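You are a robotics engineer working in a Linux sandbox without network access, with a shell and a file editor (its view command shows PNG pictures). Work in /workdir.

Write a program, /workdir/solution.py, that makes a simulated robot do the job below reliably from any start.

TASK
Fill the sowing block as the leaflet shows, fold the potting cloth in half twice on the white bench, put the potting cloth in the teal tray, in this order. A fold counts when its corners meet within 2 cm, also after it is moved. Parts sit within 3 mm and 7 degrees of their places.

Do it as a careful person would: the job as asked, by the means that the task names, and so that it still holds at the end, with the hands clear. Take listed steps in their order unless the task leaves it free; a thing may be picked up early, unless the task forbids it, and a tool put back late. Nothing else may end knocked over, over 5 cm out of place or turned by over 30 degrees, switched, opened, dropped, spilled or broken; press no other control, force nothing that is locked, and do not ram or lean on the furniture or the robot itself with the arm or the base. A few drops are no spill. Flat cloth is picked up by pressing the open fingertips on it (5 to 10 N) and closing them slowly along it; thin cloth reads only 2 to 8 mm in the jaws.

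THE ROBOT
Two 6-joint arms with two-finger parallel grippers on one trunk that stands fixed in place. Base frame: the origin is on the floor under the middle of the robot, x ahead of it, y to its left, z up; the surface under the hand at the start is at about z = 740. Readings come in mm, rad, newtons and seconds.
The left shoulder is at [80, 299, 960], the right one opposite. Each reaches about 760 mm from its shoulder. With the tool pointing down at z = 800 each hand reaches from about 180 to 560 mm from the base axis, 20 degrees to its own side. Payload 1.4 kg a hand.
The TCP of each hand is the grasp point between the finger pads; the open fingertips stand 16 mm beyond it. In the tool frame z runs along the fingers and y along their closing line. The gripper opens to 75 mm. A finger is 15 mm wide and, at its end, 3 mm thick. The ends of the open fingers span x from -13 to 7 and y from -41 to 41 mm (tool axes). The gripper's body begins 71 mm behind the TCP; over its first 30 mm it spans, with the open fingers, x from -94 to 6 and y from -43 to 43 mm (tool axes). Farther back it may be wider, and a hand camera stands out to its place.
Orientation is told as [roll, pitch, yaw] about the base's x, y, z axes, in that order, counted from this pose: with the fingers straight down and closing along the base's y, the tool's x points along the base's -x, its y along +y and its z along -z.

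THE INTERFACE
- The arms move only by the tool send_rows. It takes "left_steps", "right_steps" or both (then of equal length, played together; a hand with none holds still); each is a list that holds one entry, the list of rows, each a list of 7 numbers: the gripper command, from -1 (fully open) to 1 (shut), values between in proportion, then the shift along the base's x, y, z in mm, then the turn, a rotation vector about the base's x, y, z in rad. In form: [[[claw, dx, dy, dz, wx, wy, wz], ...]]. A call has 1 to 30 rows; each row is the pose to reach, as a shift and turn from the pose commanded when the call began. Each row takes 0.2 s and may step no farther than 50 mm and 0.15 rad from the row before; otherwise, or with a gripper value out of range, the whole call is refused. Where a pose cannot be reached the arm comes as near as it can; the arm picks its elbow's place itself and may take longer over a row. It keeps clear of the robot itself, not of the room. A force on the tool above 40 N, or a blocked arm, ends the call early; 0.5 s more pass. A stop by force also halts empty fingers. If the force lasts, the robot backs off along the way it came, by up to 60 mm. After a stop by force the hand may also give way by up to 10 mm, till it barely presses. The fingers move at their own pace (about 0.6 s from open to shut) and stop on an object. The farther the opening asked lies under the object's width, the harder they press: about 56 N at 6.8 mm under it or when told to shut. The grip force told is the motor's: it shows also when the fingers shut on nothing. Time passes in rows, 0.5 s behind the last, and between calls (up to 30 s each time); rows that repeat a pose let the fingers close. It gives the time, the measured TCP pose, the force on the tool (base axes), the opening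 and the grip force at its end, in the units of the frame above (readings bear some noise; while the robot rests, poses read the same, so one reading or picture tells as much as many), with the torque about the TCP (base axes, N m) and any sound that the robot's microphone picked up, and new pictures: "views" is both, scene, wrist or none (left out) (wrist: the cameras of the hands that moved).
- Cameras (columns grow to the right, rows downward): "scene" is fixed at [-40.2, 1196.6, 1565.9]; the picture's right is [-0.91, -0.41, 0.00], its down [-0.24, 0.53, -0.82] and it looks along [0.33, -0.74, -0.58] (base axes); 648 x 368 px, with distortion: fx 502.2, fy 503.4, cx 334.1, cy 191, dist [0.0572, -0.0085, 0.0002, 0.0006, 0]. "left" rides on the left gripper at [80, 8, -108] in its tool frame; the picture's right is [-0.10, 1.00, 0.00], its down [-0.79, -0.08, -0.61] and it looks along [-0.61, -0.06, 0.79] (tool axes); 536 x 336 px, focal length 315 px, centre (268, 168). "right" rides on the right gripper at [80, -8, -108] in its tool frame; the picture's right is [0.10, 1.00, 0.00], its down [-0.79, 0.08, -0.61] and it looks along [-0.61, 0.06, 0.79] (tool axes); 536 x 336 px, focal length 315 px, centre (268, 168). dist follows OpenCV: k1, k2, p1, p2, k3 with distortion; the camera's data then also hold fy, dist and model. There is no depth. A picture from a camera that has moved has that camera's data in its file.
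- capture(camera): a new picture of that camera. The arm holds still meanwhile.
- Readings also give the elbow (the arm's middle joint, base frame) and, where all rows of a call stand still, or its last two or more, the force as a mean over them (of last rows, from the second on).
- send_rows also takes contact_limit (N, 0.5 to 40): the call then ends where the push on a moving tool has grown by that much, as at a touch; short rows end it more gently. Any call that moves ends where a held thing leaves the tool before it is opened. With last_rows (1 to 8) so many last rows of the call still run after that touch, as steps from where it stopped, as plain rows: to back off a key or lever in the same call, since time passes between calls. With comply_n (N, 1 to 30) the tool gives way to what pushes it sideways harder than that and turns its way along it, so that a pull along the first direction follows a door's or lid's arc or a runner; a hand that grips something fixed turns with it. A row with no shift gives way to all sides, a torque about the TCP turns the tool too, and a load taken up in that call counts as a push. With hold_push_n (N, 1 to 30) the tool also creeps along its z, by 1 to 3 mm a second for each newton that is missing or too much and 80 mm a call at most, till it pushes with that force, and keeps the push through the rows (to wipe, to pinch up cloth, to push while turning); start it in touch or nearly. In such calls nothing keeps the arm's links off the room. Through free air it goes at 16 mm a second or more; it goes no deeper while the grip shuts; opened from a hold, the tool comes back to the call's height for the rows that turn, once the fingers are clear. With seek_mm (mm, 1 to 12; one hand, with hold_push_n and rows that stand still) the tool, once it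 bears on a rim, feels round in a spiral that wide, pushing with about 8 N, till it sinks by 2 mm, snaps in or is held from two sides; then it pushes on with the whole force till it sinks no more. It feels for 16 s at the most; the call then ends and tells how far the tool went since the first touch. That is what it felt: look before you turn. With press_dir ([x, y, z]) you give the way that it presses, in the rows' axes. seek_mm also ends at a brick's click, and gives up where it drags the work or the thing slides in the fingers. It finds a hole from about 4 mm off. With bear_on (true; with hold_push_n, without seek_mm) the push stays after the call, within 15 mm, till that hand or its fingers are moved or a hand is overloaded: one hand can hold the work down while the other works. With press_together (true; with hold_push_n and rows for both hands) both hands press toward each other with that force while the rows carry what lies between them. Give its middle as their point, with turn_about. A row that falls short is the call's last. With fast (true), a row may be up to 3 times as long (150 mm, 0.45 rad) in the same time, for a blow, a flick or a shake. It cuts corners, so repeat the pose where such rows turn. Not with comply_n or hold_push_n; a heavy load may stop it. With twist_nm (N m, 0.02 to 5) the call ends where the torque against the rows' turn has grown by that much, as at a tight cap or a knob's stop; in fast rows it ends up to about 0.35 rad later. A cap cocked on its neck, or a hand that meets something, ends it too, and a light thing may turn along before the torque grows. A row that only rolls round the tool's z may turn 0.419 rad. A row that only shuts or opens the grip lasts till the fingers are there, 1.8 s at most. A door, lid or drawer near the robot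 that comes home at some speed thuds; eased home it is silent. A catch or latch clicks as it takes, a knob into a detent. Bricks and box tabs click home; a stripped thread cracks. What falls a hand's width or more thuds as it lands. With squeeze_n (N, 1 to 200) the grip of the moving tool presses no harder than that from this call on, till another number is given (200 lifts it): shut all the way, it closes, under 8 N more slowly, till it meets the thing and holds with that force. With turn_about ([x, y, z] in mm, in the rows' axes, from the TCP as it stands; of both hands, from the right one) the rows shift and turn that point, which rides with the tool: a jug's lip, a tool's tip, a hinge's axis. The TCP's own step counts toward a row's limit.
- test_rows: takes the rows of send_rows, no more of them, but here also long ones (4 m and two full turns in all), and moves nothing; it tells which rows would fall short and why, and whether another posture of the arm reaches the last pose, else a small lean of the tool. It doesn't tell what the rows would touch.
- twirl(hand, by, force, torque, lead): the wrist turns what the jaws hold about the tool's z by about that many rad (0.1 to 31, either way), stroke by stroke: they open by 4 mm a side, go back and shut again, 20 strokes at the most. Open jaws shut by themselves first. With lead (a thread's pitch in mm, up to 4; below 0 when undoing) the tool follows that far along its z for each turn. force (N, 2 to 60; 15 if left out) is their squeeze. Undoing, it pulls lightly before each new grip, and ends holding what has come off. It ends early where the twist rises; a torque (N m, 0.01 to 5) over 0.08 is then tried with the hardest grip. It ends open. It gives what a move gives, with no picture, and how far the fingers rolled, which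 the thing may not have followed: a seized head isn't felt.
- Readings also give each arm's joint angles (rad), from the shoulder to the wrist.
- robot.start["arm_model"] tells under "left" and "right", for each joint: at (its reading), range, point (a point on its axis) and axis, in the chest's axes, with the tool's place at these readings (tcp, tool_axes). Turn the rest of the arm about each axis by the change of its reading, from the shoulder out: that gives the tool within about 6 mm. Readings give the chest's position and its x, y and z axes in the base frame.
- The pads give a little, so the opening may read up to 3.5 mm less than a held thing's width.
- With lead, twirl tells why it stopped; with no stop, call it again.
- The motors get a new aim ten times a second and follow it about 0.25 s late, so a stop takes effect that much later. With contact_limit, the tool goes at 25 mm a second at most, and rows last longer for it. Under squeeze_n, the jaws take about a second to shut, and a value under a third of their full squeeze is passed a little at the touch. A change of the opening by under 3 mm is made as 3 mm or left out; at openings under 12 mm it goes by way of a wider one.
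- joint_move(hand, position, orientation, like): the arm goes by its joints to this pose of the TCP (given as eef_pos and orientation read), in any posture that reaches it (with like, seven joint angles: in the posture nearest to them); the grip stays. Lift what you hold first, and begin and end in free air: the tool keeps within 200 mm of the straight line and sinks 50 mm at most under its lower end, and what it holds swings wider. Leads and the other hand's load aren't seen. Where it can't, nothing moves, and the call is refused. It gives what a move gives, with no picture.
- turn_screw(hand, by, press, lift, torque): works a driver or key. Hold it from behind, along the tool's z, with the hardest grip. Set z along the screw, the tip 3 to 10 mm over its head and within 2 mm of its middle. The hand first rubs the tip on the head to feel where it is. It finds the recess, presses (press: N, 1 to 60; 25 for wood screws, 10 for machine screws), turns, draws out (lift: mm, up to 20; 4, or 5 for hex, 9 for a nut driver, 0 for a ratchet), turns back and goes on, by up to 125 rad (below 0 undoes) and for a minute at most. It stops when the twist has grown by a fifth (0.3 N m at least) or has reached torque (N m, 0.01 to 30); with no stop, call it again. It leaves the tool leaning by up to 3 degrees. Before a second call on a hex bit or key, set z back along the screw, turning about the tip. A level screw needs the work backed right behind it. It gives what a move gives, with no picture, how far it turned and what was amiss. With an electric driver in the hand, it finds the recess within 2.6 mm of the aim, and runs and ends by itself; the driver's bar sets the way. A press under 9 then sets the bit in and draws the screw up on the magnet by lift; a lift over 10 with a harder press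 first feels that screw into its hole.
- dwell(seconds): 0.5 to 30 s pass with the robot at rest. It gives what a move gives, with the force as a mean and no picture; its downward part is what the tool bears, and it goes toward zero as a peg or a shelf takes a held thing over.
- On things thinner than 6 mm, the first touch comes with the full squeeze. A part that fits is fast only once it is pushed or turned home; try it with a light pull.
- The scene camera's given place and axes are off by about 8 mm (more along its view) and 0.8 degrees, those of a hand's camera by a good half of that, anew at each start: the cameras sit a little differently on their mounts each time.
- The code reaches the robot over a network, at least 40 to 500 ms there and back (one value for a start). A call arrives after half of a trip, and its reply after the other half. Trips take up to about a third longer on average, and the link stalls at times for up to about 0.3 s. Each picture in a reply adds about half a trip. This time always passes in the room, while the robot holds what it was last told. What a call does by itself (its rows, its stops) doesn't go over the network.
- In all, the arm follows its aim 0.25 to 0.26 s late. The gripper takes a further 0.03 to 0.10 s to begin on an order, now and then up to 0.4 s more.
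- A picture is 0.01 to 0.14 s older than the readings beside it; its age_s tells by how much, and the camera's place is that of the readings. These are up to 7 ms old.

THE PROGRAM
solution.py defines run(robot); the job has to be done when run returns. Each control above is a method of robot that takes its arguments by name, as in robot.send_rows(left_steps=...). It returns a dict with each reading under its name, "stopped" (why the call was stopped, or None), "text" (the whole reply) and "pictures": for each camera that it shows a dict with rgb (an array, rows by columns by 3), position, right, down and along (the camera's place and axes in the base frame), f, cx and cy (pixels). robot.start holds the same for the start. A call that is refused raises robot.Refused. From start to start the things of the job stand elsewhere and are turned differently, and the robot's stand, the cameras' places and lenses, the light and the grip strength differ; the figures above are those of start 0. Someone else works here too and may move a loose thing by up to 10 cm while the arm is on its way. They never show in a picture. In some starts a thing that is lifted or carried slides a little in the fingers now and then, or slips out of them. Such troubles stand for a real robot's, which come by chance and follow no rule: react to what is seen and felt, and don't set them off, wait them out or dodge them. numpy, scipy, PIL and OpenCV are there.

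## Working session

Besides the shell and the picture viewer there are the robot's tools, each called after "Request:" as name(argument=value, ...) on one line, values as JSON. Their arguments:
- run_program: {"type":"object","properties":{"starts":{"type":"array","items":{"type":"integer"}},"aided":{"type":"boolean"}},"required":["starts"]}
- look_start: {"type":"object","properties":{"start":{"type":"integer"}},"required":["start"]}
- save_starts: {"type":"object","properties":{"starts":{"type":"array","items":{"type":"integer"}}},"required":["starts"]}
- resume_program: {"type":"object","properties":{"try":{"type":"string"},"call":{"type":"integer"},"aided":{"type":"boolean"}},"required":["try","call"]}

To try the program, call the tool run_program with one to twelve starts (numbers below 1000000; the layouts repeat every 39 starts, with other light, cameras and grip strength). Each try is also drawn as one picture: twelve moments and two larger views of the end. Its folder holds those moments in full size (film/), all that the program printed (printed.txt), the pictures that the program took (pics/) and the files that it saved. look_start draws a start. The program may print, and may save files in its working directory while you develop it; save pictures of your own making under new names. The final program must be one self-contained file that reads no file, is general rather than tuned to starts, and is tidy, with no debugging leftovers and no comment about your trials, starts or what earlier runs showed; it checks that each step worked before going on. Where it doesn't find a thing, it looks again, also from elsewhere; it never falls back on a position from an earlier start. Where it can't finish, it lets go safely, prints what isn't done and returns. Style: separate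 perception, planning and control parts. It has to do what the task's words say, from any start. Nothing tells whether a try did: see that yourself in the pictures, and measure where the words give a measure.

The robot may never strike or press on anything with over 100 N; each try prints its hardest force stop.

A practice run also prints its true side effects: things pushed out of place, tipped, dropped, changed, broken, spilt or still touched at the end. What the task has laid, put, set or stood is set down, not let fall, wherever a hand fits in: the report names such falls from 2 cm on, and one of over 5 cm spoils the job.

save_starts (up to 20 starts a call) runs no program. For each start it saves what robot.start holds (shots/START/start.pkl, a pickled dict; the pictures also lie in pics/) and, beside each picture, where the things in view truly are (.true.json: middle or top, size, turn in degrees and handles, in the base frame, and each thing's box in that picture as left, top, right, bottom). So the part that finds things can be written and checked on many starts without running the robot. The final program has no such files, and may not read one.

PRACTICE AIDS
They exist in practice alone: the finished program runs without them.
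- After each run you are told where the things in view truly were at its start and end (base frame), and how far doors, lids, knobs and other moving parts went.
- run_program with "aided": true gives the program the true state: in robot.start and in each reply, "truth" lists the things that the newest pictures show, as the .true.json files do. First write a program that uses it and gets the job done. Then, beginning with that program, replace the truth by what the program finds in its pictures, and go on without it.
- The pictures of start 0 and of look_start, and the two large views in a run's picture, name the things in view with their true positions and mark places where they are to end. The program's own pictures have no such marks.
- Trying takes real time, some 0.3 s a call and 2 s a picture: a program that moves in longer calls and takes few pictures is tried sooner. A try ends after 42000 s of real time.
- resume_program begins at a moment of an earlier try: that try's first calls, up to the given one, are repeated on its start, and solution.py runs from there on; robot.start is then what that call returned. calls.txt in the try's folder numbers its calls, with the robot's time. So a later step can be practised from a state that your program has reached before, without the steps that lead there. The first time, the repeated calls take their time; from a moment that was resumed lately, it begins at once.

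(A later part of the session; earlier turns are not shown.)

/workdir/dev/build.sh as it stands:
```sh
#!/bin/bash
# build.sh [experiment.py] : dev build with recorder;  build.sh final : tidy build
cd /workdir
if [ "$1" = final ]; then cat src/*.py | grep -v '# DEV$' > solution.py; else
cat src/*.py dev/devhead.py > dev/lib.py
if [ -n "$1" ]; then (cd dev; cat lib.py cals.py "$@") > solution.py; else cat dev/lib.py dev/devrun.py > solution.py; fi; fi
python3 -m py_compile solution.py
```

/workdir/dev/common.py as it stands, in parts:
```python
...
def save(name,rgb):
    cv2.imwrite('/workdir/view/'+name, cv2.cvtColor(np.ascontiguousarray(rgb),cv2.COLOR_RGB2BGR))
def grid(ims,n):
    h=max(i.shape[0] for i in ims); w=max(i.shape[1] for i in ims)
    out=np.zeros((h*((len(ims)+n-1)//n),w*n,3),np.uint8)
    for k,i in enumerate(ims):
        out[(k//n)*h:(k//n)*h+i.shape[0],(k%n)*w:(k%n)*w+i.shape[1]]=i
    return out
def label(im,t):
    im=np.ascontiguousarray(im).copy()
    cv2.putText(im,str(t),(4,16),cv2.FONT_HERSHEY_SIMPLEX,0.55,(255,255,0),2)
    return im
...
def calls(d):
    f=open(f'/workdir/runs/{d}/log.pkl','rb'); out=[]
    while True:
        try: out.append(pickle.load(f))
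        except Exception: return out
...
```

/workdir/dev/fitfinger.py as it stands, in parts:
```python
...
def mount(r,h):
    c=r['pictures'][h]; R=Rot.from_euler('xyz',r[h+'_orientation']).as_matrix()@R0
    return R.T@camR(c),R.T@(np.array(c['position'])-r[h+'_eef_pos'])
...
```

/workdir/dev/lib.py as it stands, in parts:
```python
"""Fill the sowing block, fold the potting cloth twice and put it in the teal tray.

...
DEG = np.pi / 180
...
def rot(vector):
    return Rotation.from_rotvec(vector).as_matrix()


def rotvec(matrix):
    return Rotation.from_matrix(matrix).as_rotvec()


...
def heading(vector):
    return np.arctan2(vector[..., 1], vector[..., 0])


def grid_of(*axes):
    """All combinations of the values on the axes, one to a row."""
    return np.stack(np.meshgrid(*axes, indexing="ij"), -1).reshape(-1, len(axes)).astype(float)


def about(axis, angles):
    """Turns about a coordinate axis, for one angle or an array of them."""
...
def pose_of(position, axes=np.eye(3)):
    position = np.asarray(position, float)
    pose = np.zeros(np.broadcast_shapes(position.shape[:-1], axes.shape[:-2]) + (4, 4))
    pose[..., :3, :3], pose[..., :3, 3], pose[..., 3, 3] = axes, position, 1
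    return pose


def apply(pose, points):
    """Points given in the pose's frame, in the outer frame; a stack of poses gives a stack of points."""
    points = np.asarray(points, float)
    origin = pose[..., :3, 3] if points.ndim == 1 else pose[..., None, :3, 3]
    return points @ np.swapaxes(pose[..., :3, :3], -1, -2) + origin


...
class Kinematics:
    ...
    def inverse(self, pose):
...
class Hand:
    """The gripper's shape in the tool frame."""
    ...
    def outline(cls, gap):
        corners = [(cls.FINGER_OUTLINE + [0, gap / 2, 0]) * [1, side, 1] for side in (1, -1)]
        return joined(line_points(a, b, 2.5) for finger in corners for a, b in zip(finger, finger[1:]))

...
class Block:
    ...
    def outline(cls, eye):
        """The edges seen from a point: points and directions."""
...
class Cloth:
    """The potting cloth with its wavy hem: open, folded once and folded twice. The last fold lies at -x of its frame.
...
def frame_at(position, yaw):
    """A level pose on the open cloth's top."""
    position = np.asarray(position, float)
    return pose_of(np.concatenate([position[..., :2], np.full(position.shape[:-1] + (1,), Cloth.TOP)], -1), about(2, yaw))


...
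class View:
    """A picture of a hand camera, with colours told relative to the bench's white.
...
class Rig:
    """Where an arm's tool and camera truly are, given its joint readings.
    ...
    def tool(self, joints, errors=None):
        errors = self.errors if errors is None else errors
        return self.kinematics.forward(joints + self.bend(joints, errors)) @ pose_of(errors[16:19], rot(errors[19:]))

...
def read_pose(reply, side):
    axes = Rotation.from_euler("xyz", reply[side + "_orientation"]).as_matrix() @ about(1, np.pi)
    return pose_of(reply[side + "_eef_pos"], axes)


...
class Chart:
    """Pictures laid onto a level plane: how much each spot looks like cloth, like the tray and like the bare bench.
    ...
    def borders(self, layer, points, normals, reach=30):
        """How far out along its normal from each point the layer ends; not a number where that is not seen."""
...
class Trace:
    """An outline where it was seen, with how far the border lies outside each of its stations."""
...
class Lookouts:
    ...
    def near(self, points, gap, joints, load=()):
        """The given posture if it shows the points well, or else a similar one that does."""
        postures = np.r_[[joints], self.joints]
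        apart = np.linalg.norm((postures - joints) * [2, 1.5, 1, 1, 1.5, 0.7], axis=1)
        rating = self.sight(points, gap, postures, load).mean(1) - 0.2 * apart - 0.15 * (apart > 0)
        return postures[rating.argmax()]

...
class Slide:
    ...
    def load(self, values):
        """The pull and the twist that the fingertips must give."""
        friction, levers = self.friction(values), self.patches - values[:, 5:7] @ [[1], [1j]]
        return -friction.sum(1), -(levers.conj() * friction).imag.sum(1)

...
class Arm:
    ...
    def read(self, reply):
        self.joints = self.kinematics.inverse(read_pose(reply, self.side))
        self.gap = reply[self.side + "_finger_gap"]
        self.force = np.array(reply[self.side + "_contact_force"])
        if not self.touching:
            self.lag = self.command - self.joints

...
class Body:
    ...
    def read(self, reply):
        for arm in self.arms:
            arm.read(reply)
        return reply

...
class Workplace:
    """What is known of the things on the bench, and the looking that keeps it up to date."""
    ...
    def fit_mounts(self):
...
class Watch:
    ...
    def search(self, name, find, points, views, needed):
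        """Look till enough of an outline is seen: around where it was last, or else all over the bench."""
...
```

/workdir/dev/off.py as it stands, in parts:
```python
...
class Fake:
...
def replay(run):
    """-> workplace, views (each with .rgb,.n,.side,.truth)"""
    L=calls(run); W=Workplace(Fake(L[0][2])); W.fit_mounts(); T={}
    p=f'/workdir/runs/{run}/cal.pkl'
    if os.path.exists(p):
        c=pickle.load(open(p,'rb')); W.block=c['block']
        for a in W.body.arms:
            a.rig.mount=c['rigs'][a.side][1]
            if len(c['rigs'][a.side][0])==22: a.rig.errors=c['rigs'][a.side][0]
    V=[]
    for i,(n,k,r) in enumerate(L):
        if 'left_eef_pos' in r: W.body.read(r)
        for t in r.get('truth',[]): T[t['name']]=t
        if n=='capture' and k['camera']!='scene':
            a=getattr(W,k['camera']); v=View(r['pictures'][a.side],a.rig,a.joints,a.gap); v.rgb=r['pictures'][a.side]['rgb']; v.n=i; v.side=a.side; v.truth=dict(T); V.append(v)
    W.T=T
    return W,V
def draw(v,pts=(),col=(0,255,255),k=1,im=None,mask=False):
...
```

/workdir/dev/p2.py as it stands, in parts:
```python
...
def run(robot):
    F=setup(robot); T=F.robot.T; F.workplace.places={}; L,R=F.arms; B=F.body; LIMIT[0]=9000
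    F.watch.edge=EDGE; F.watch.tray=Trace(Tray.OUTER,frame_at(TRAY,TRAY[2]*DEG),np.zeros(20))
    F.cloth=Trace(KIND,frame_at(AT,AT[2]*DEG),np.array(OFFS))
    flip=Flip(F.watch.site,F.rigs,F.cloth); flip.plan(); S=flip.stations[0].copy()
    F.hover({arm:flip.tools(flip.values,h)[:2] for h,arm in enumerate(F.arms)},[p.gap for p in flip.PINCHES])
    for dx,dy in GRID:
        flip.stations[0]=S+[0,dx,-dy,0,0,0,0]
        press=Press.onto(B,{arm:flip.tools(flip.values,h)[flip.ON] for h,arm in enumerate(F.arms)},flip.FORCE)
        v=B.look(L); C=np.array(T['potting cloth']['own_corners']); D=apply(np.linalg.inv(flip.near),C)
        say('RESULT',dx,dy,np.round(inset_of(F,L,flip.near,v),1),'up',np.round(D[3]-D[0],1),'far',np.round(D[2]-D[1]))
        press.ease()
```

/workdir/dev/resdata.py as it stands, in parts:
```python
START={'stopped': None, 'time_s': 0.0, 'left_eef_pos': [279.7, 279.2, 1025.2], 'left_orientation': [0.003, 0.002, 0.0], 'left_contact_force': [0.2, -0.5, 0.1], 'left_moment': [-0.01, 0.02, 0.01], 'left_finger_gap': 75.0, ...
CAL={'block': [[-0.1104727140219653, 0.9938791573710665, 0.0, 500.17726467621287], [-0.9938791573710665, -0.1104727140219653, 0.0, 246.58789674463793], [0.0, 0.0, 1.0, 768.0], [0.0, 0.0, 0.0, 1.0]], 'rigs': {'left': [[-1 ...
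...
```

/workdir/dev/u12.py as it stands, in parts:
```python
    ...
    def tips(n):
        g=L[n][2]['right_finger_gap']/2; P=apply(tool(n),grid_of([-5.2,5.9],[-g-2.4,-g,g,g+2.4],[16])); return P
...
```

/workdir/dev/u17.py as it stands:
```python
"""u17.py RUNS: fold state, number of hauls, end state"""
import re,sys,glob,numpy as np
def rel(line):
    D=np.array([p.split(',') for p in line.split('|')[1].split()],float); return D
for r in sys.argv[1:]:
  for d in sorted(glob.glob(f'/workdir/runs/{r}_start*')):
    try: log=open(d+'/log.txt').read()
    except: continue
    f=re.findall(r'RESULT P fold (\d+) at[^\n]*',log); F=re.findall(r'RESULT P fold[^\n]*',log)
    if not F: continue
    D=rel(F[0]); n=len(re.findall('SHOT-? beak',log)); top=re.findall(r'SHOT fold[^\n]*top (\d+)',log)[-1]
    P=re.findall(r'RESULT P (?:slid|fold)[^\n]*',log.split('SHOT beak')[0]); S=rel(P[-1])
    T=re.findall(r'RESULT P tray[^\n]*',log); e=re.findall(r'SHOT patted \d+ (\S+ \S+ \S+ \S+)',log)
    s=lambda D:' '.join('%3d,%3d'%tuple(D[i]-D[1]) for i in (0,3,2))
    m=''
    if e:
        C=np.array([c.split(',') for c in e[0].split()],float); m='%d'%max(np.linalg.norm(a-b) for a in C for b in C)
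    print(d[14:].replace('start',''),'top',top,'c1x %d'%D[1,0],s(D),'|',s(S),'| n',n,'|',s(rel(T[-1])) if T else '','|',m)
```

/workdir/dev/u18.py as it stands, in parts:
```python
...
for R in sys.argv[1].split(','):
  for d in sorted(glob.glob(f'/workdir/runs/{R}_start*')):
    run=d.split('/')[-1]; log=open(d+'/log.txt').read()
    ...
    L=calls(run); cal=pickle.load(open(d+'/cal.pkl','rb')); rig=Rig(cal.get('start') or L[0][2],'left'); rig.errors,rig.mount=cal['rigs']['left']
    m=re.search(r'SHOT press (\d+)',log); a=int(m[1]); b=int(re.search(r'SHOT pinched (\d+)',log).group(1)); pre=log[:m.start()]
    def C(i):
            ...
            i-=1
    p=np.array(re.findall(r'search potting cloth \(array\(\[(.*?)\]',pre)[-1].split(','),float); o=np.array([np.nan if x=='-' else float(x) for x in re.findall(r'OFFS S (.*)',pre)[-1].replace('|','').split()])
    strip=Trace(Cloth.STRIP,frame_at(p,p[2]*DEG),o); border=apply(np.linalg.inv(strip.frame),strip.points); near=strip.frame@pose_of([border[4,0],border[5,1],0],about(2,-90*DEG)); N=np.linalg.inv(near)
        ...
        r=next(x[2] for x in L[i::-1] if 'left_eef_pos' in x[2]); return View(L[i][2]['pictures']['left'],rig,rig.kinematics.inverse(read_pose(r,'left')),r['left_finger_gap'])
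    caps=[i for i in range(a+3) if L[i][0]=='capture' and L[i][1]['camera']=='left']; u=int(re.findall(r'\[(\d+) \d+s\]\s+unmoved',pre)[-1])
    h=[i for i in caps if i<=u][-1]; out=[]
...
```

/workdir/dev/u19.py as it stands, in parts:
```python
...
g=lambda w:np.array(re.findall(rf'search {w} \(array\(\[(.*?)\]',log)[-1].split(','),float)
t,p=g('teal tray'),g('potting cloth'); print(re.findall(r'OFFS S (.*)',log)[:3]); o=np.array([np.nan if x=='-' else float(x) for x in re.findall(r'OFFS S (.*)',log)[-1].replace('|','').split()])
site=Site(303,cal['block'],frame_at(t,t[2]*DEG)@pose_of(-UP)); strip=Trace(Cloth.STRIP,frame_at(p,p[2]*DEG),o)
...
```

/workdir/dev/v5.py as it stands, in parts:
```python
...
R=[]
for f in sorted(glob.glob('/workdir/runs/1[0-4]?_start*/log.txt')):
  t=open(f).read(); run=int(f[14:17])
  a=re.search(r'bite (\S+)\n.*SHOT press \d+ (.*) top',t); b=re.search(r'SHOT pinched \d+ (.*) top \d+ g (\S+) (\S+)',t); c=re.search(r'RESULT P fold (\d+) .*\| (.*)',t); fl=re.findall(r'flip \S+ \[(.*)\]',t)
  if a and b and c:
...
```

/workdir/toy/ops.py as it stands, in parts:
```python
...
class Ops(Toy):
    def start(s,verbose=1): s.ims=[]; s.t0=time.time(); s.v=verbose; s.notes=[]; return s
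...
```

```bash
cd /workdir/dev && cat > v6.py <<'EOF'
"""v6.py RUNS: every press of the left hand: bite, inset, tilt, upper corner"""
from off import *; import re
rows=[]
for R in sys.argv[1].split(','):
  for d in sorted(glob.glob(f'/workdir/runs/{R}_start*')):
    run=d.split('/')[-1]; log=open(d+'/log.txt').read()
    if 'SHOT press' not in log or 'SHOT pinched' not in log: continue
    L=calls(run); cal=pickle.load(open(d+'/cal.pkl','rb')); rig=Rig(cal.get('start') or L[0][2],'left'); rig.errors,rig.mount=cal['rigs']['left']
    m=re.search(r'SHOT press (\d+)',log); a=int(m[1]); b=int(re.search(r'SHOT pinched (\d+)',log).group(1)); pre=log[:m.start()]
    def C(i):
        while True:
            t=[x for x in L[i][2].get('truth',[]) if x['name']=='potting cloth']
            if t: return np.array(t[0]['own_corners'])
            i-=1
    p=np.array(re.findall(r'search potting cloth \(array\(\[(.*?)\]',pre)[-1].split(','),float); o=np.array([np.nan if x=='-' else float(x) for x in re.findall(r'OFFS S (.*)',pre)[-1].replace('|','').split()])
    strip=Trace(Cloth.STRIP,frame_at(p,p[2]*DEG),o); border=apply(np.linalg.inv(strip.frame),strip.points); near=strip.frame@pose_of([border[4,0],border[5,1],0],about(2,-90*DEG)); N=np.linalg.inv(near)
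    def view(i):
        r=next(x[2] for x in L[i::-1] if 'left_eef_pos' in x[2]); return View(L[i][2]['pictures']['left'],rig,rig.kinematics.inverse(read_pose(r,'left')),r['left_finger_gap'])
    u=int(re.findall(r'\[(\d+) \d+s\]\s+unmoved',pre)[-1]); caps=[i for i in range(u+1,a+3) if L[i][0]=='capture' and L[i][1]['camera']=='left']
    sp=re.search(r'RESULT P fold (\d+)',log); cp=apply(N,C(a)); e=apply(N,C(b)); D=(e[1]-e[2])-(cp[1]-cp[2])
    for i in caps:
        v=view(i); ch=Chart([(v,v.free)],Cloth.TOP+1); tips=apply(N@v.tool,np.array([[0,s*v.gap/2,16] for s in(1,-1)])); t=tips[tips[:,0].argmax()]; c=apply(N,C(i))
        hem=ch.borders(ch.cloth,apply(near,[[0,-35,0]]),-near[None,:3,0],18)[0]; side=ch.borders(ch.cloth,apply(near,grid_of([10,18,60],[0],[0])),np.tile(near[:3,1],(3,1)),18)
        rows.append(np.r_[int(R),int(run[9:]),t[0]+hem,side-t[1],np.arccos(-v.tool[2,2])/DEG,c[3]-c[0],i==caps[-1],np.hypot(*D[:2]),int(sp[1]) if sp else -1])
np.save(f'/tmp/v6_{sys.argv[2]}.npy',np.array(rows))
EOF
echo "" > devrun.py; ./build.sh; (python3 v6.py 117,119,120 a & python3 v6.py 129,130,131 b; wait); python3 - <<'EOF'
import numpy as np
R=np.r_[np.load('/tmp/v6_a.npy'),np.load('/tmp/v6_b.npy')]
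print(len(R),np.isnan(R).sum(0)); print(np.nanmean(R,0).round(1)); print(np.nanstd(R,0).round(1))
R=R[np.argsort(np.nanmean(R[:,3:5],1))]
for r in R:
    if r[9]>2.5 or (r[10] and r[11]>2.5) or np.nanmean(r[3:5])>21 or np.nanmean(r[3:5])<11: print('%d_%d bite %.1f in %.1f %.1f %.1f tilt %d up %.0f %.0f z%.0f last %d slip %.0f sp %d'%tuple(r))
EOF
```

```text
111 [0 0 0 0 0 1 0 0 0 0 0 0 0]
[125.7 361.   35.7  19.1  18.8  17.6  28.9   5.1  -3.5   2.1   0.5   1.4
  15.3]
[ 5.3 29.6  1.6  2.2  2.2  2.5  2.   0.8  1.5  0.6  0.5  2.3  2.9]
131_405 bite 35.7 in 15.7 15.3 13.5 tilt 21 up 5 -4 z3 last 1 slip 1 sp 15
130_383 bite 37.0 in 17.0 16.6 15.3 tilt 28 up 4 -5 z3 last 1 slip 0 sp 13
120_345 bite 34.8 in 17.1 16.7 15.5 tilt 27 up 4 -3 z3 last 0 slip 0 sp 14
120_345 bite 34.8 in 17.4 17.0 15.8 tilt 27 up 4 -4 z3 last 0 slip 0 sp 14
129_357 bite 36.2 in 18.6 18.2 17.4 tilt 28 up 4 -4 z3 last 1 slip 1 sp 16
120_338 bite 31.7 in 18.7 18.5 15.8 tilt 26 up 4 -5 z3 last 0 slip 3 sp 14
129_354 bite 37.0 in 18.7 18.7 22.7 tilt 29 up 6 0 z1 last 1 slip 4 sp 14
120_338 bite 36.0 in 18.8 18.6 16.5 tilt 26 up 4 -5 z2 last 1 slip 3 sp 14
119_320 bite 34.6 in 19.1 18.4 16.3 tilt 30 up 4 -5 z4 last 0 slip 1 sp 15
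119_320 bite 35.4 in 19.0 18.6 17.1 tilt 29 up 4 -5 z4 last 1 slip 1 sp 15
130_390 bite 34.1 in 19.5 18.7 17.2 tilt 27 up 5 -5 z3 last 0 slip 1 sp 14
130_390 bite 36.7 in 20.1 19.6 18.3 tilt 27 up 4 -5 z3 last 1 slip 1 sp 14
119_328 bite 31.3 in 20.3 20.2 19.7 tilt 29 up 6 -2 z3 last 0 slip 0 sp 15
129_353 bite 35.6 in 21.1 20.5 17.4 tilt 29 up 4 -6 z3 last 0 slip 1 sp 16
131_406 bite 37.6 in 21.0 20.8 22.1 tilt 31 up 5 -2 z6 last 1 slip 13 sp 29
130_368 bite 34.3 in 21.3 20.9 20.1 tilt 28 up 5 -4 z2 last 0 slip 0 sp 17
130_395 bite 33.8 in 21.2 21.0 19.6 tilt 27 up 6 -4 z2 last 0 slip 1 sp 13
129_353 bite 36.5 in 21.3 20.9 18.5 tilt 29 up 3 -6 z3 last 1 slip 1 sp 16
131_400 bite 35.6 in 21.4 21.2 21.0 tilt 32 up 7 -3 z2 last 0 slip 1 sp 19
130_395 bite 36.0 in 21.3 21.3 20.2 tilt 27 up 6 -5 z2 last 1 slip 1 sp 13
131_404 bite 37.1 in 21.8 21.2 19.2 tilt 31 up 3 -4 z2 last 1 slip 1 sp 15
120_343 bite 34.5 in 21.7 21.4 18.5 tilt 28 up 4 -5 z2 last 0 slip 0 sp 20
131_379 bite 34.0 in 21.2 22.1 18.7 tilt 29 up 6 -5 z2 last 0 slip 1 sp 13
119_334 bite 37.0 in 21.8 21.6 19.7 tilt 27 up 6 -4 z2 last 1 slip 8 sp 17
120_343 bite 36.0 in 21.8 21.7 18.8 tilt 28 up 5 -5 z2 last 1 slip 0 sp 20
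131_406 bite 33.5 in 21.8 21.8 21.5 tilt 31 up 5 -2 z2 last 0 slip 13 sp 29
131_406 bite 34.3 in 21.8 21.9 22.1 tilt 31 up 5 -2 z2 last 0 slip 13 sp 29
131_408 bite 35.2 in 22.2 21.5 19.8 tilt 28 up 5 -5 z2 last 0 slip 1 sp 15
129_352 bite 36.0 in 22.1 21.8 18.4 tilt 28 up 4 -5 z2 last 1 slip 1 sp 14
129_355 bite 37.6 in 22.2 21.9 21.2 tilt 28 up 4 -4 z2 last 0 slip 1 sp 14
119_329 bite 36.5 in 22.3 22.1 20.2 tilt 27 up 4 -4 z2 last 1 slip 1 sp 17
131_379 bite 37.0 in 22.5 23.1 nan tilt 30 up 7 -4 z2 last 1 slip 1 sp 13
119_329 bite 33.9 in 23.0 22.8 20.5 tilt 28 up 4 -4 z2 last 0 slip 1 sp 17
131_379 bite 30.3 in 22.8 23.2 18.1 tilt 30 up 6 -5 z2 last 0 slip 1 sp 13
119_323 bite 36.3 in 23.3 23.1 22.9 tilt 34 up 5 -3 z2 last 1 slip 1 sp 13
119_323 bite 34.3 in 23.2 23.2 22.9 tilt 34 up 6 -3 z2 last 0 slip 1 sp 13
```

```bash
cd /workdir/dev && cat > v7.py <<'EOF'
from common import *; import glob
fs=sorted(glob.glob('/workdir/runs/137_start406/pics/*_left.png'))[-20:]
fs=[fs[i] for i in (6,9,10,11,14,15,18)]+['/workdir/runs/136_start1023/pics/%d_left.png'%n for n in (559,566)]
save('a.png',grid([label(cv2.resize(cv2.imread(f)[95:195,195:355,::-1].copy(),None,fx=3,fy=3,interpolation=cv2.INTER_CUBIC),t) for f,t in zip(fs,'36,26.5 32,24 36,24 38,24 36,20.5 39,20 36,16.5 1023c 1023d'.split())],3))
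EOF
python3 v7.py
```

```text
(no output)
```

View /workdir/view/a.png

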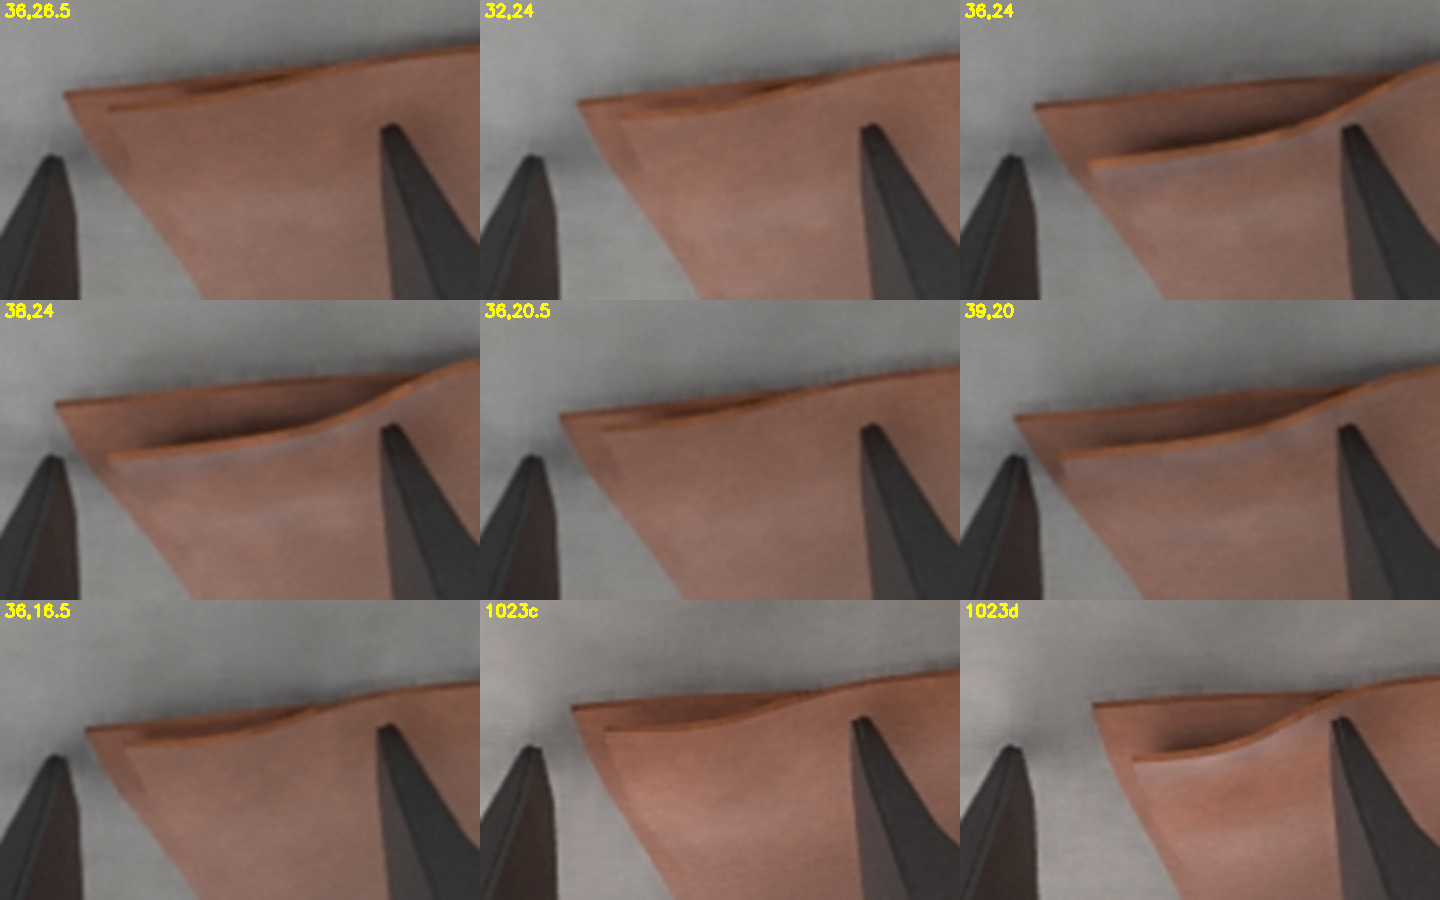

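```bash
cd /workdir/dev && cat ../runs/136_start1023/pics/543_left.json; sed -n '/^class View/,/^def read_pose/p' ../src/20_see.py; sed -n '1,/def borders/p' ../src/28_seecloth.py; cat off.py
```

```text
{"position": [379.5, 157.9, 815.1], "right": [0.9577, -0.2646, 0.1132], "down": [-0.2093, -0.3709, 0.9047], "along": [-0.1974, -0.8902, -0.4106], "f": 315.3, "cx": 268.0, "cy": 168.0, "age_s": 0.038}class View:
    """A picture of a hand camera, with colours told relative to the bench's white.

    load and other are the hulls of what the hand holds, in the tool frame, and of the other arm.
    """

    def __init__(self, picture, rig, joints, gap, load=(), other=()):
        self.rig, self.lens, self.joints, self.gap, self.load, self.other = rig, rig.lens, joints, gap, load, other
        rgb = picture["rgb"].astype(np.float32)
        self.edges = cv2.GaussianBlur(np.sqrt(rgb + 8), (0, 0), 0.7)
        right, down = (cv2.Sobel(self.edges, -1, *order, scale=1 / 8) for order in ((1, 0), (0, 1)))
        self.tensor = cv2.GaussianBlur(np.dstack([(right * right).sum(2), (right * down).sum(2), (down * down).sum(2)]), (0, 0), 1.2)
        self.place()
        smooth = cv2.GaussianBlur(rgb, (0, 0), 0.8) + 6
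        relative = smooth / self.bench_white(smooth)
        self.light = relative.mean(2)
        self.red = np.log(relative[..., 0] / relative[..., 1])
        self.blue = np.log(relative[..., 2] / relative[..., 1])

    def place(self, pitch=0.0):
        """Take the camera's pose from the rig's present calibration, with the wrist pitched by so much more."""
        self.tool = self.rig.tool(self.joints + pitch * np.eye(6)[3])
        self.camera = self.tool @ self.rig.mount
        pixels = grid_of(*map(np.arange, self.lens.shape))[:, ::-1]
        beyond = np.abs(self.on_plane(pixels, TRUNK_MIDDLE[2] + TRUNK_HALF[2]) - TRUNK_MIDDLE) - TRUNK_HALF
        past_trunk = (beyond[:, :2].max(1) > 8) | (self.camera[0, 3] > 250) | (self.camera[2, 3] < 860)
        self.free = self.lens.free_of(self.rig.mount, Hand.hulls(self.gap)) * past_trunk.reshape(self.lens.shape)

    def bench_white(self, rgb):
        pixels = grid_of(np.arange(0, self.lens.shape[1], 4), np.arange(0, self.lens.shape[0], 4))
        colours, spots = sample(rgb, pixels), self.on_plane(pixels, BENCH)
        plain = ((sample(self.free, pixels) > 0.5) & (colours.max(1) < 1.35 * colours.min(1)) & (colours[:, 1] > 100)
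                 & (np.abs(spots[:, 0] - 450) < 300) & (np.abs(spots[:, 1]) < 650))
        if plain.sum() > 150:
            self.rig.white = np.median(colours[plain], 0)
        return self.rig.white

    def project(self, points):
        return self.lens.project(self.camera, points)

    def on_plane(self, pixels, height):
        rays = np.concatenate([(pixels - self.lens.centre) / self.lens.focal, np.ones_like(pixels[..., :1])], -1)
        rays = rays @ self.camera[:3, :3].T
        return self.camera[:3, 3] + rays * (height - self.camera[2, 3]) / np.minimum(rays[..., 2:], -1e-3)

    def free_of(self, hulls, margin=2):
        return self.free * self.lens.free_of(self.camera, hulls, margin)

    def normals(self, points, directions):
        """Pixels of points on an edge, and the edge's normals in the picture."""
        pixels = self.project(points)
        along = unit(self.project(points + directions * 0.5) - pixels)
        return pixels, along[..., ::-1] * [1, -1]

    def find_edges(self, pixels, normals, reach):
        """Offset and weight of the strongest colour edge within reach along each normal."""
        steps = np.arange(-reach - 0.5, reach + 0.51, 0.25)
        profile = sample(self.edges, pixels[:, None] + steps[:, None] * normals[:, None])
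        slope, steps = np.linalg.norm(profile[:, 4:] - profile[:, :-4], axis=2), steps[2:-2]
        peak, strength = slope.argmax(1), slope.max(1)
        crest = np.maximum(slope - 0.8 * strength[:, None], 0) * (np.abs(steps - steps[peak, None]) < 1.1)
        offsets = (crest * steps).sum(1) / (crest.sum(1) + 1e-9)
        return offsets, np.minimum(strength / 1.2, 1) * (peak > 0) * (peak < len(steps) - 1)


@dataclass
class Fit:
    pose: np.ndarray
    covariance: np.ndarray
    support: float
    count: int


def spread_of(shift, turn, axes=np.eye(3)):
    """Information matrix of a pose known to these standard deviations along and about the axes."""
    scaled = np.kron(np.eye(2), axes) / np.r_[np.broadcast_to(shift, 3), np.broadcast_to(turn, 3)]
    return scaled @ scaled.T


def snap(view, usable, outline, pose, shifts):
    """Of the shifted poses, the one whose outline lies on the strongest edges, and that strength from 0 to 1."""
    points, directions = outline(apply(np.linalg.inv(pose), view.camera[:3, 3]))
    normals = view.normals(apply(pose, points), directions @ pose[:3, :3].T)[1]
    pixels = view.project(apply(pose, points) + shifts[:, None])
    step = np.linalg.norm(sample(view.edges, pixels + 0.8 * normals) - sample(view.edges, pixels - 0.8 * normals), axis=2)
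    seen = sample(usable, pixels)
    strengths = (seen * step / (step + 0.9)).sum(1) / (seen.sum(1) + 0.2 * len(points))
    return shifted(pose, shifts[strengths.argmax()]), strengths.max()


def align(sights, outline, pose, information, reaches, prior=None):
    """Move a thing's pose till its outline lies on the edges in the pictures.

    sights are pairs of a view and a mask of its usable pixels; information tells how firmly the pose is tied to
    the prior. The support is the share of the visible outline that ends on an edge.
    """
    prior = pose if prior is None else prior
    hessian, support, count = information, 0.0, 0
    for reach in reaches:
        found = []
        for view, usable in sights:
            points, directions = outline(apply(np.linalg.inv(pose), view.camera[:3, 3]))
            pixels, normals = view.normals(apply(pose, points), directions @ pose[:3, :3].T)
            seen = sample(usable, pixels) > 0.99
            offsets, weights = view.find_edges(pixels[seen], normals[seen], reach)
            found.append((view, points[seen], pixels[seen] + normals[seen] * offsets[:, None], normals[seen], weights))
        weights = np.concatenate([entry[4] for entry in found])

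        def misses(trial):
            return np.concatenate([((view.project(apply(trial, points)) - goals) * normals).sum(1)
                                   for view, points, goals, normals, _ in found])

        for _ in range(3):
            miss = misses(pose)
            slopes = np.array([(misses(nudged(pose, step)) - miss) / step.sum()
                               for step in np.diag([0.01] * 3 + [1e-4] * 3)])
            weighted = slopes * (weights**2 / (1 + (miss / max(reach / 4, 0.4))**2))
            hessian = weighted @ slopes.T + information
            pose = nudged(pose, -np.linalg.solve(hessian, weighted @ miss + information @ twist_between(prior, pose)))
        count = len(weights)
        support = ((np.abs(misses(pose)) < 0.8) & (weights > 0.2)).sum() / max(count, 1)
    return Fit(pose, np.linalg.inv(hessian), support, count)


# ======================================================================================================
# Perception: the block, and what it tells about the arms
# ======================================================================================================

def levelled(block):
    return pose_of([*block[:2, 3], Block.TOP], about(2, heading(block[:3, 0])))


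def search_block(view, usable, middle, span, yaws):
    """The likeliest level pose of the block's pattern of wood and holes, within span of middle."""
    cell = 4.0
    wood = soft(view.red, 0.15, 0.3) * soft(-view.blue, 0.15, 0.3) * soft(view.light, 0.12, 0.2) * soft(view.light, 0.8, 0.6)
    around_light = cv2.morphologyEx(view.light, cv2.MORPH_CLOSE, np.ones((41, 41), np.uint8))
    evidence = np.dstack([2 * wood - 1, soft(view.light / around_light, 0.85, 0.55) * 2]) * usable[..., None]
    offsets = np.arange(-(span + 160) // cell, (span + 160) // cell + 1) * cell
    spots = grid_of(middle[0] + offsets, middle[1] + offsets, [Block.TOP]).reshape(len(offsets), -1, 3)
    woods, darks = cv2.split(sample(evidence, view.project(spots)))
    stencil = grid_of(np.arange(-38, 39) * cell, np.arange(-38, 39) * cell, [0])
    inside = (np.abs(spots[..., :2] - middle[:2]) <= span).all(-1)
    toward = -view.camera[:3, 2]
    best = (-np.inf, None)
    for yaw in yaws:
        local = stencil @ about(2, yaw)
        rim = (np.linalg.norm(local[:, None] - Block.HOLES, axis=2) - Block.BORES).min(1)
        edge = (np.abs(local[:, :2]) - Block.HALF).max(1)
        zones = [(edge < -2) & (rim > 2), (edge > 4) & (edge < 14) & (stencil @ toward < 0), rim < -2]
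        top, around, holes = ((zone / zone.sum()).reshape(77, 77).astype(np.float32) for zone in zones)
        score = np.where(inside, cv2.filter2D(woods, -1, top - 0.5 * around) + cv2.filter2D(darks, -1, holes - top), -9)
        if score.max() > best[0]:
            best = (score.max(), pose_of(spots[np.unravel_index(score.argmax(), score.shape)], about(2, yaw)))
    return best[1]


def fit_block(view, usable, guess, shift=25.0, turn=4 * DEG, reaches=(9, 6, 4, 3, 2, 1.5)):
    """The block's edge fit from a guess that may be off by so much. Edge-on it has no support, as any line would match."""
    fit = align([(view, usable)], Block.outline, guess, spread_of(shift, turn), reaches)
    if unit(apply(np.linalg.inv(fit.pose), view.camera[:3, 3]))[2] < 0.25:
        fit.support = 0.0
    return fit


def find_block(view, usable_at, middle, span, yaws, flips=(0.0,)):
    """The best edge fit of the block around the search's result, which may be a hole's pitch off.

    usable_at gives the usable pixels for a pose of the block, or for an unknown one.
    """
    guess = search_block(view, usable_at(None), middle, span, yaws)
    guesses = [guess @ pose_of([slide, 0, 0], about(2, flip)) for slide in (0, -51, 51) for flip in flips]
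    return max((fit_block(view, usable_at(guess), guess) for guess in guesses), key=lambda fit: fit.support * min(fit.count, 200))


class Rig:
    """Where an arm's tool and camera truly are, given its joint readings.

    The errors are a shift and turn of the workspace, which the joints follow only so far, joint offsets, sag under
    the hand's weight, and a shift and turn of the tool. The tool's place reads about true at the workspace's middle.
    """

    USUAL = np.r_[0, 0, 2, np.array([0, -0.5, 0, *[0] * 6, 0.25, 0.25, 0.8, 0.4]) * DEG, 0.7, 0, -1.1, 0, 0, 0]
    SPREAD = np.r_[12, 8, 3, np.array([0.3, 0.5, 1, 1, 0.3, 0.3, 2.8, 1.5, 3, 0.3, 0.4, 0.6, 0.7]) * DEG, [0.8] * 3, [0.25 * DEG] * 3]
    FOLLOWED = 0.15

    def __init__(self, start, side):
        picture = start["pictures"][side]
        self.kinematics, self.lens = Kinematics(start, side), Lens(picture)
        self.middle = np.array([400, self.kinematics.base[1], 850])
        self.errors = self.USUAL
        self.white = np.full(3, 180.0, np.float32)
        axes = rot(rotvec(np.array([picture["right"], picture["down"], picture["along"]]).T))
        self.mount = np.linalg.inv(read_pose(start, side)) @ pose_of(picture["position"], axes)

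    def bend(self, joints, errors):
        kinematics, small = self.kinematics, 1e-3
        move = pose_of(self.middle + small * errors[:3], rot(small * errors[3:6])) @ pose_of(-self.middle)
        follow = (kinematics.inverse(move @ kinematics.forward(joints)) - joints) / small
        follow *= self.FOLLOWED / np.maximum(np.abs(follow).max(-1, keepdims=True), self.FOLLOWED)
        return follow + errors[6:12] + kinematics.levers(joints) * np.r_[0, errors[12:16], 0]

    def tool(self, joints, errors=None):
        errors = self.errors if errors is None else errors
        return self.kinematics.forward(joints + self.bend(joints, errors)) @ pose_of(errors[16:19], rot(errors[19:]))

    def joints_for(self, tool, rounds=5):
        """The readings at which the tool truly has this pose."""
        joints = true = self.kinematics.inverse(tool @ np.linalg.inv(pose_of(self.errors[16:19], rot(self.errors[19:]))))
        for _ in range(rounds):
            joints = true - self.bend(joints, self.errors)
        return np.where(true[..., 2:3] > self.FOLLOWED, joints, true)

    def fit_mount(self, view):
        """Correct the camera's place on the hand by the fingers' outline; tells whether that was found."""
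        points, directions = Hand.outline(view.gap)
        normals = view.normals(apply(view.tool, points), directions @ view.tool[:3, :3].T)[1]
        grey = cv2.GaussianBlur(view.edges.mean(2), (0, 0), 2)
        slope = np.dstack([cv2.Sobel(grey, -1, 1, 0), cv2.Sobel(grey, -1, 0, 1)])
        shifts = grid_of(*[np.arange(-12, 12.1, 1.5)] * 3)
        across = (sample(slope, view.project(apply(view.tool, points + shifts[:, None]))) * normals).sum(2)
        guess = view.tool @ pose_of(shifts[np.minimum(np.abs(across), 3).sum(1).argmax()])
        fit = align([(view, self.lens.free_of(view.camera, []))], lambda eye: (points, directions), guess,
                    spread_of(8, 0.4 * DEG), (5, 3, 2, 1.5), view.tool)
        if fit.support > 0.6:
            self.mount = np.linalg.inv(fit.pose) @ view.camera
            view.place()
        return fit.support > 0.6


def read_pose(reply, side):


# ======================================================================================================
# Perception: the bench from above, the cloth and the tray
# ======================================================================================================

class Chart:
    """Pictures laid onto a level plane: how much each spot looks like cloth, like the tray and like the bare bench.

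    sights are pairs of a view and a mask of its usable pixels. Close and steep rays count most.
    """

    CELL = 2.0
    SPOTS = grid_of(np.arange(120, 860, CELL), np.arange(-720, 360, CELL)).reshape(370, 540, 2)

    def __init__(self, sights, height):
        spots = np.dstack([self.SPOTS, np.full(self.SPOTS.shape[:2], height)])
        total, weight = 0.0, 1e-12
        for view, usable in sights:
            pixels, rays = view.project(spots), view.camera[:3, 3] - spots
            share = (sample(usable, pixels) > 0.99) * (300 / np.linalg.norm(rays, axis=2))**6 * unit(rays)[..., 2]**12
            colours = np.dstack([soft(view.red, 0.05, 0.38), soft(-view.red, 0.1, 0.4),
                                 soft(np.hypot(view.red, view.blue), 0.16, 0.08) * soft(view.light, 0.2, 0.35)])
            total, weight = total + share[..., None] * sample(colours, pixels), weight + share
        self.cloth, self.teal, self.bare = cv2.split((total / weight[..., None]).astype(np.float32))
        self.seen = (weight > 1e-7).astype(np.float32)

    def at(self, layer, points):
        return sample(layer, ((points[..., :2] - self.SPOTS[0, 0]) / self.CELL)[..., ::-1])

    def largest(self, mask):
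        """The places of the mask's largest patch."""
        count, labels, stats, _ = cv2.connectedComponentsWithStats(cv2.morphologyEx(mask.astype(np.uint8), cv2.MORPH_OPEN, np.ones((3, 3))))
        return self.SPOTS[labels == 1 + stats[1:, cv2.CC_STAT_AREA].argmax()] if count > 1 else np.zeros((0, 2))

    def borders(self, layer, points, normals, reach=30):
"""offline helpers: from off import *"""
import os,sys,glob,subprocess
_c=os.getcwd(); os.makedirs('/tmp/off',exist_ok=True); os.chdir('/tmp/off')
exec(''.join(open(f).read() for f in sorted(glob.glob('/workdir/src/*.py')))+open('/workdir/dev/devhead.py').read())
os.chdir(_c)
from common import load,truth,save,grid,label,up,calls
say=print
mark=lambda *a,**k:None
def rundir(n,s=None): return sorted(os.path.basename(d) for d in glob.glob(f'/workdir/runs/{int(n):03d}_start{"*" if s is None else s}'))
class Fake:
    def __init__(s,start): s.start=start
def replay(run):
    """-> workplace, views (each with .rgb,.n,.side,.truth)"""
    L=calls(run); W=Workplace(Fake(L[0][2])); W.fit_mounts(); T={}
    p=f'/workdir/runs/{run}/cal.pkl'
    if os.path.exists(p):
        c=pickle.load(open(p,'rb')); W.block=c['block']
        for a in W.body.arms:
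            a.rig.mount=c['rigs'][a.side][1]
            if len(c['rigs'][a.side][0])==22: a.rig.errors=c['rigs'][a.side][0]
    V=[]
    for i,(n,k,r) in enumerate(L):
        if 'left_eef_pos' in r: W.body.read(r)
        for t in r.get('truth',[]): T[t['name']]=t
        if n=='capture' and k['camera']!='scene':
            a=getattr(W,k['camera']); v=View(r['pictures'][a.side],a.rig,a.joints,a.gap); v.rgb=r['pictures'][a.side]['rgb']; v.n=i; v.side=a.side; v.truth=dict(T); V.append(v)
    W.T=T
    return W,V
def draw(v,pts=(),col=(0,255,255),k=1,im=None,mask=False):
    if im is None:
        im=v.rgb.copy()
        if mask: im[v.free<.5]=(im[v.free<.5]*[1.,.5,1.]+[40,0,40]).clip(0,255)
        im=up(im,k)
    if len(pts):
        for u in (v.project(np.array(pts))+.5)*k:
            if 0<=u[0]<im.shape[1] and 0<=u[1]<im.shape[0]: im[int(u[1]),int(u[0])]=col
    return im
def flip(im): return np.ascontiguousarray(im[::-1,::-1])
def blockpts(v,B): return apply(B,Block.outline(apply(np.linalg.inv(B),v.camera[:3,3]))[0])
```

Request:
save_starts(starts=[1023])

```text
shots/1023: start.pkl, pics/000_scene.true.json, pics/000_right.true.json, pics/000_left.true.json
```

```bash
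cd /workdir/dev && cat > v8.py <<'EOF'
from off import *; import json
S=load(1023); W=Workplace(Fake(S)); rig=W.left.rig; M0=rig.mount.copy(); W.fit_mounts(); ims=[]
for n in (543,551,559,566):
    f=f'/workdir/runs/136_start1023/pics/{n}_left'; j=json.load(open(f+'.json')); j['rgb']=cv2.imread(f+'.png')[...,::-1].copy()
    cam=pose_of(j['position'],rot(rotvec(np.array([j['right'],j['down'],j['along']]).T))); q=rig.kinematics.inverse(cam@np.linalg.inv(M0)); v=View(j,rig,q,46.); v.rgb=j['rgb']
    tips=apply(v.tool,grid_of([0],[-23,23],[Hand.TIP]))
    if n==543: near=frame_at(tips[1],heading(tips[1]-tips[0]))@pose_of([-38,18,0]); N=np.linalg.inv(near)
    ch=Chart([(v,v.free)],tips[1,2]-2); t=apply(N,tips[1]); ys=[-8,-15,-25,-35,-45,-60]
    print(n,t.round(1),(t[0]+ch.borders(ch.cloth,apply(near,grid_of([0],ys,[0])),np.tile(-near[:3,0],(6,1)),18)).round(1))
    ims.append(draw(v,apply(v.tool,Hand.outline(46.)[0]),k=2))
save('a.png',grid(ims[:1],1))
EOF
python3 v8.py
```

```text
543 [ 38.  -18.    3.1] [35.6 35.2 34.1 32.4 31.8 30.2]
551 [ 38.  -17.4   3.5] [34.5 34.2 33.1 31.9 30.8 29.3]
559 [ 40.  -17.5   3.3] [ nan  nan 36.6 35.2 34.2 32.9]
566 [ 35.6 -15.7   3.4] [32.6 32.1 30.9 30.1 28.9 27.5]
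```

```bash
cd /workdir/dev && for f in ../runs/1[123]?_start*/log.txt; do grep " bite " $f | awk '{printf "%s ",$4} END{if(NR>1)printf "| "}' | grep "|" | tr -d '\n'; done; echo; python3 - <<'EOF'
import numpy as np
R=np.r_[np.load('/tmp/v6_a.npy'),np.load('/tmp/v6_b.npy')]
print(np.unique(R[:,0],return_counts=True))
L=R[R[:,10]==1]; L=L[np.argsort(L[:,3])]
print(' '.join('%.1f/%.0f:%d'%(r[3],r[3]+r[8],r[12]) for r in L))
EOF
```

```text
-1.7 0.6 | -1.1 -2.3 2.2 -0.9 | 3.7 -0.9 | -2.1 -1.1 | -2.4 -0.4 | -1.5 -0.5 | -5.3 -0.9 | -2.5 0.1 | -3.4 -2.1 -1.7 0.6 | -2.6 0.4 | -1.5 0.2 | -1.3 0.4 | -4.9 -0.4 | -1.3 0.3 | -2.2 -0.6 | -1.1 -0.3 | -1.6 -1.6 -0.4 | -1.7 -1.7 -1.2 | -2.0 -1.1 | 3.6 -0.8 | -1.2 -0.3 | -2.0 0.3 | 1.0 -2.0 1.8 -0.1 | -2.6 -1.0 | -2.6 2.6 -1.9 0.3 | -2.2 -0.8 | -2.9 -1.7 1.2 | 1.6 -1.8 -0.2 | -1.1 0.9 | -2.5 -2.6 0.2 | -3.1 -0.5 | -6.1 -2.5 0.6 | -1.0 -1.2 | -1.7 -0.5 | -3.0 -2.3 1.0 | -1.6 -2.4 1.8 -0.6 | -2.5 -1.1 | -3.8 -1.9 -0.7 | -3.5 0.2 | 2.5 -2.8 2.1 0.5 | 
(array([119., 120., 129., 130., 131.]), array([23, 23, 17, 23, 25]))
13.6/10:16 15.1/13:15 15.2/11:14 15.5/12:15 15.7/11:15 16.0/12:14 16.2/14:14 16.2/14:15 16.5/16:15 16.8/13:20 16.8/14:20 17.0/12:13 17.1/14:14 17.7/14:14 18.0/13:14 18.3/16:19 18.5/17:13 18.5/15:16 18.6/19:15 18.6/14:16 18.7/19:14 18.8/15:15 18.8/14:14 18.8/15:14 19.0/16:14 19.0/15:15 19.1/20:19 19.1/15:16 19.2/15:13 19.3/15:16 19.3/17:14 19.4/15:13 19.5/17:15 19.5/15:14 19.6/16:14 19.6/17:16 19.7/15:14 19.9/15:15 20.0/17:17 20.0/17:15 20.1/15:14 20.2/18:15 20.3/17:13 20.6/17:14 20.9/19:19 21.0/19:29 21.3/16:13 21.3/15:16 21.8/18:17 21.8/18:15 21.8/17:20 22.1/17:14 22.3/18:17 22.5/19:13 23.3/20:13
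```

```bash
cd /workdir/dev && python3 - <<'EOF'
import numpy as np,re
R=np.r_[np.load('/tmp/v6_a.npy'),np.load('/tmp/v6_b.npy')]
L=R[(R[:,10]==1)&(R[:,11]<5)]; O=[]
for r in L:
    t=open(f'/workdir/runs/{int(r[0])}_start{int(r[1])}/log.txt').read(); c=re.search(r'RESULT P fold (\d+) .*\| (.*)',t); C=np.array([p.split(',') for p in c[2].split()],float)
    O.append(np.r_[r[2],r[3],r[6],C[0]-C[1],C[3]-C[1],C[2]-C[1]])
O=np.array(O); np.set_printoptions(precision=2,suppress=True,linewidth=150); print(O.mean(0)); print(O.std(0)); print(np.corrcoef(O.T)[:3])
EOF
python3 u17.py 129,130,131 2>&1 | cut -c1-170 | tail -40
```

```text
[36.39 18.89 28.82  1.96  0.81  6.32 -3.26  3.55  2.21]
[0.6  2.07 2.14 2.8  3.38 2.9  3.02 1.17 0.92]
[[ 1.   -0.05  0.01 -0.18  0.27 -0.15  0.02 -0.05  0.  ]
 [-0.05  1.    0.3  -0.1   0.14 -0.05  0.43 -0.09 -0.07]
 [ 0.01  0.3   1.    0.13 -0.19  0.21  0.09  0.17 -0.  ]]
```

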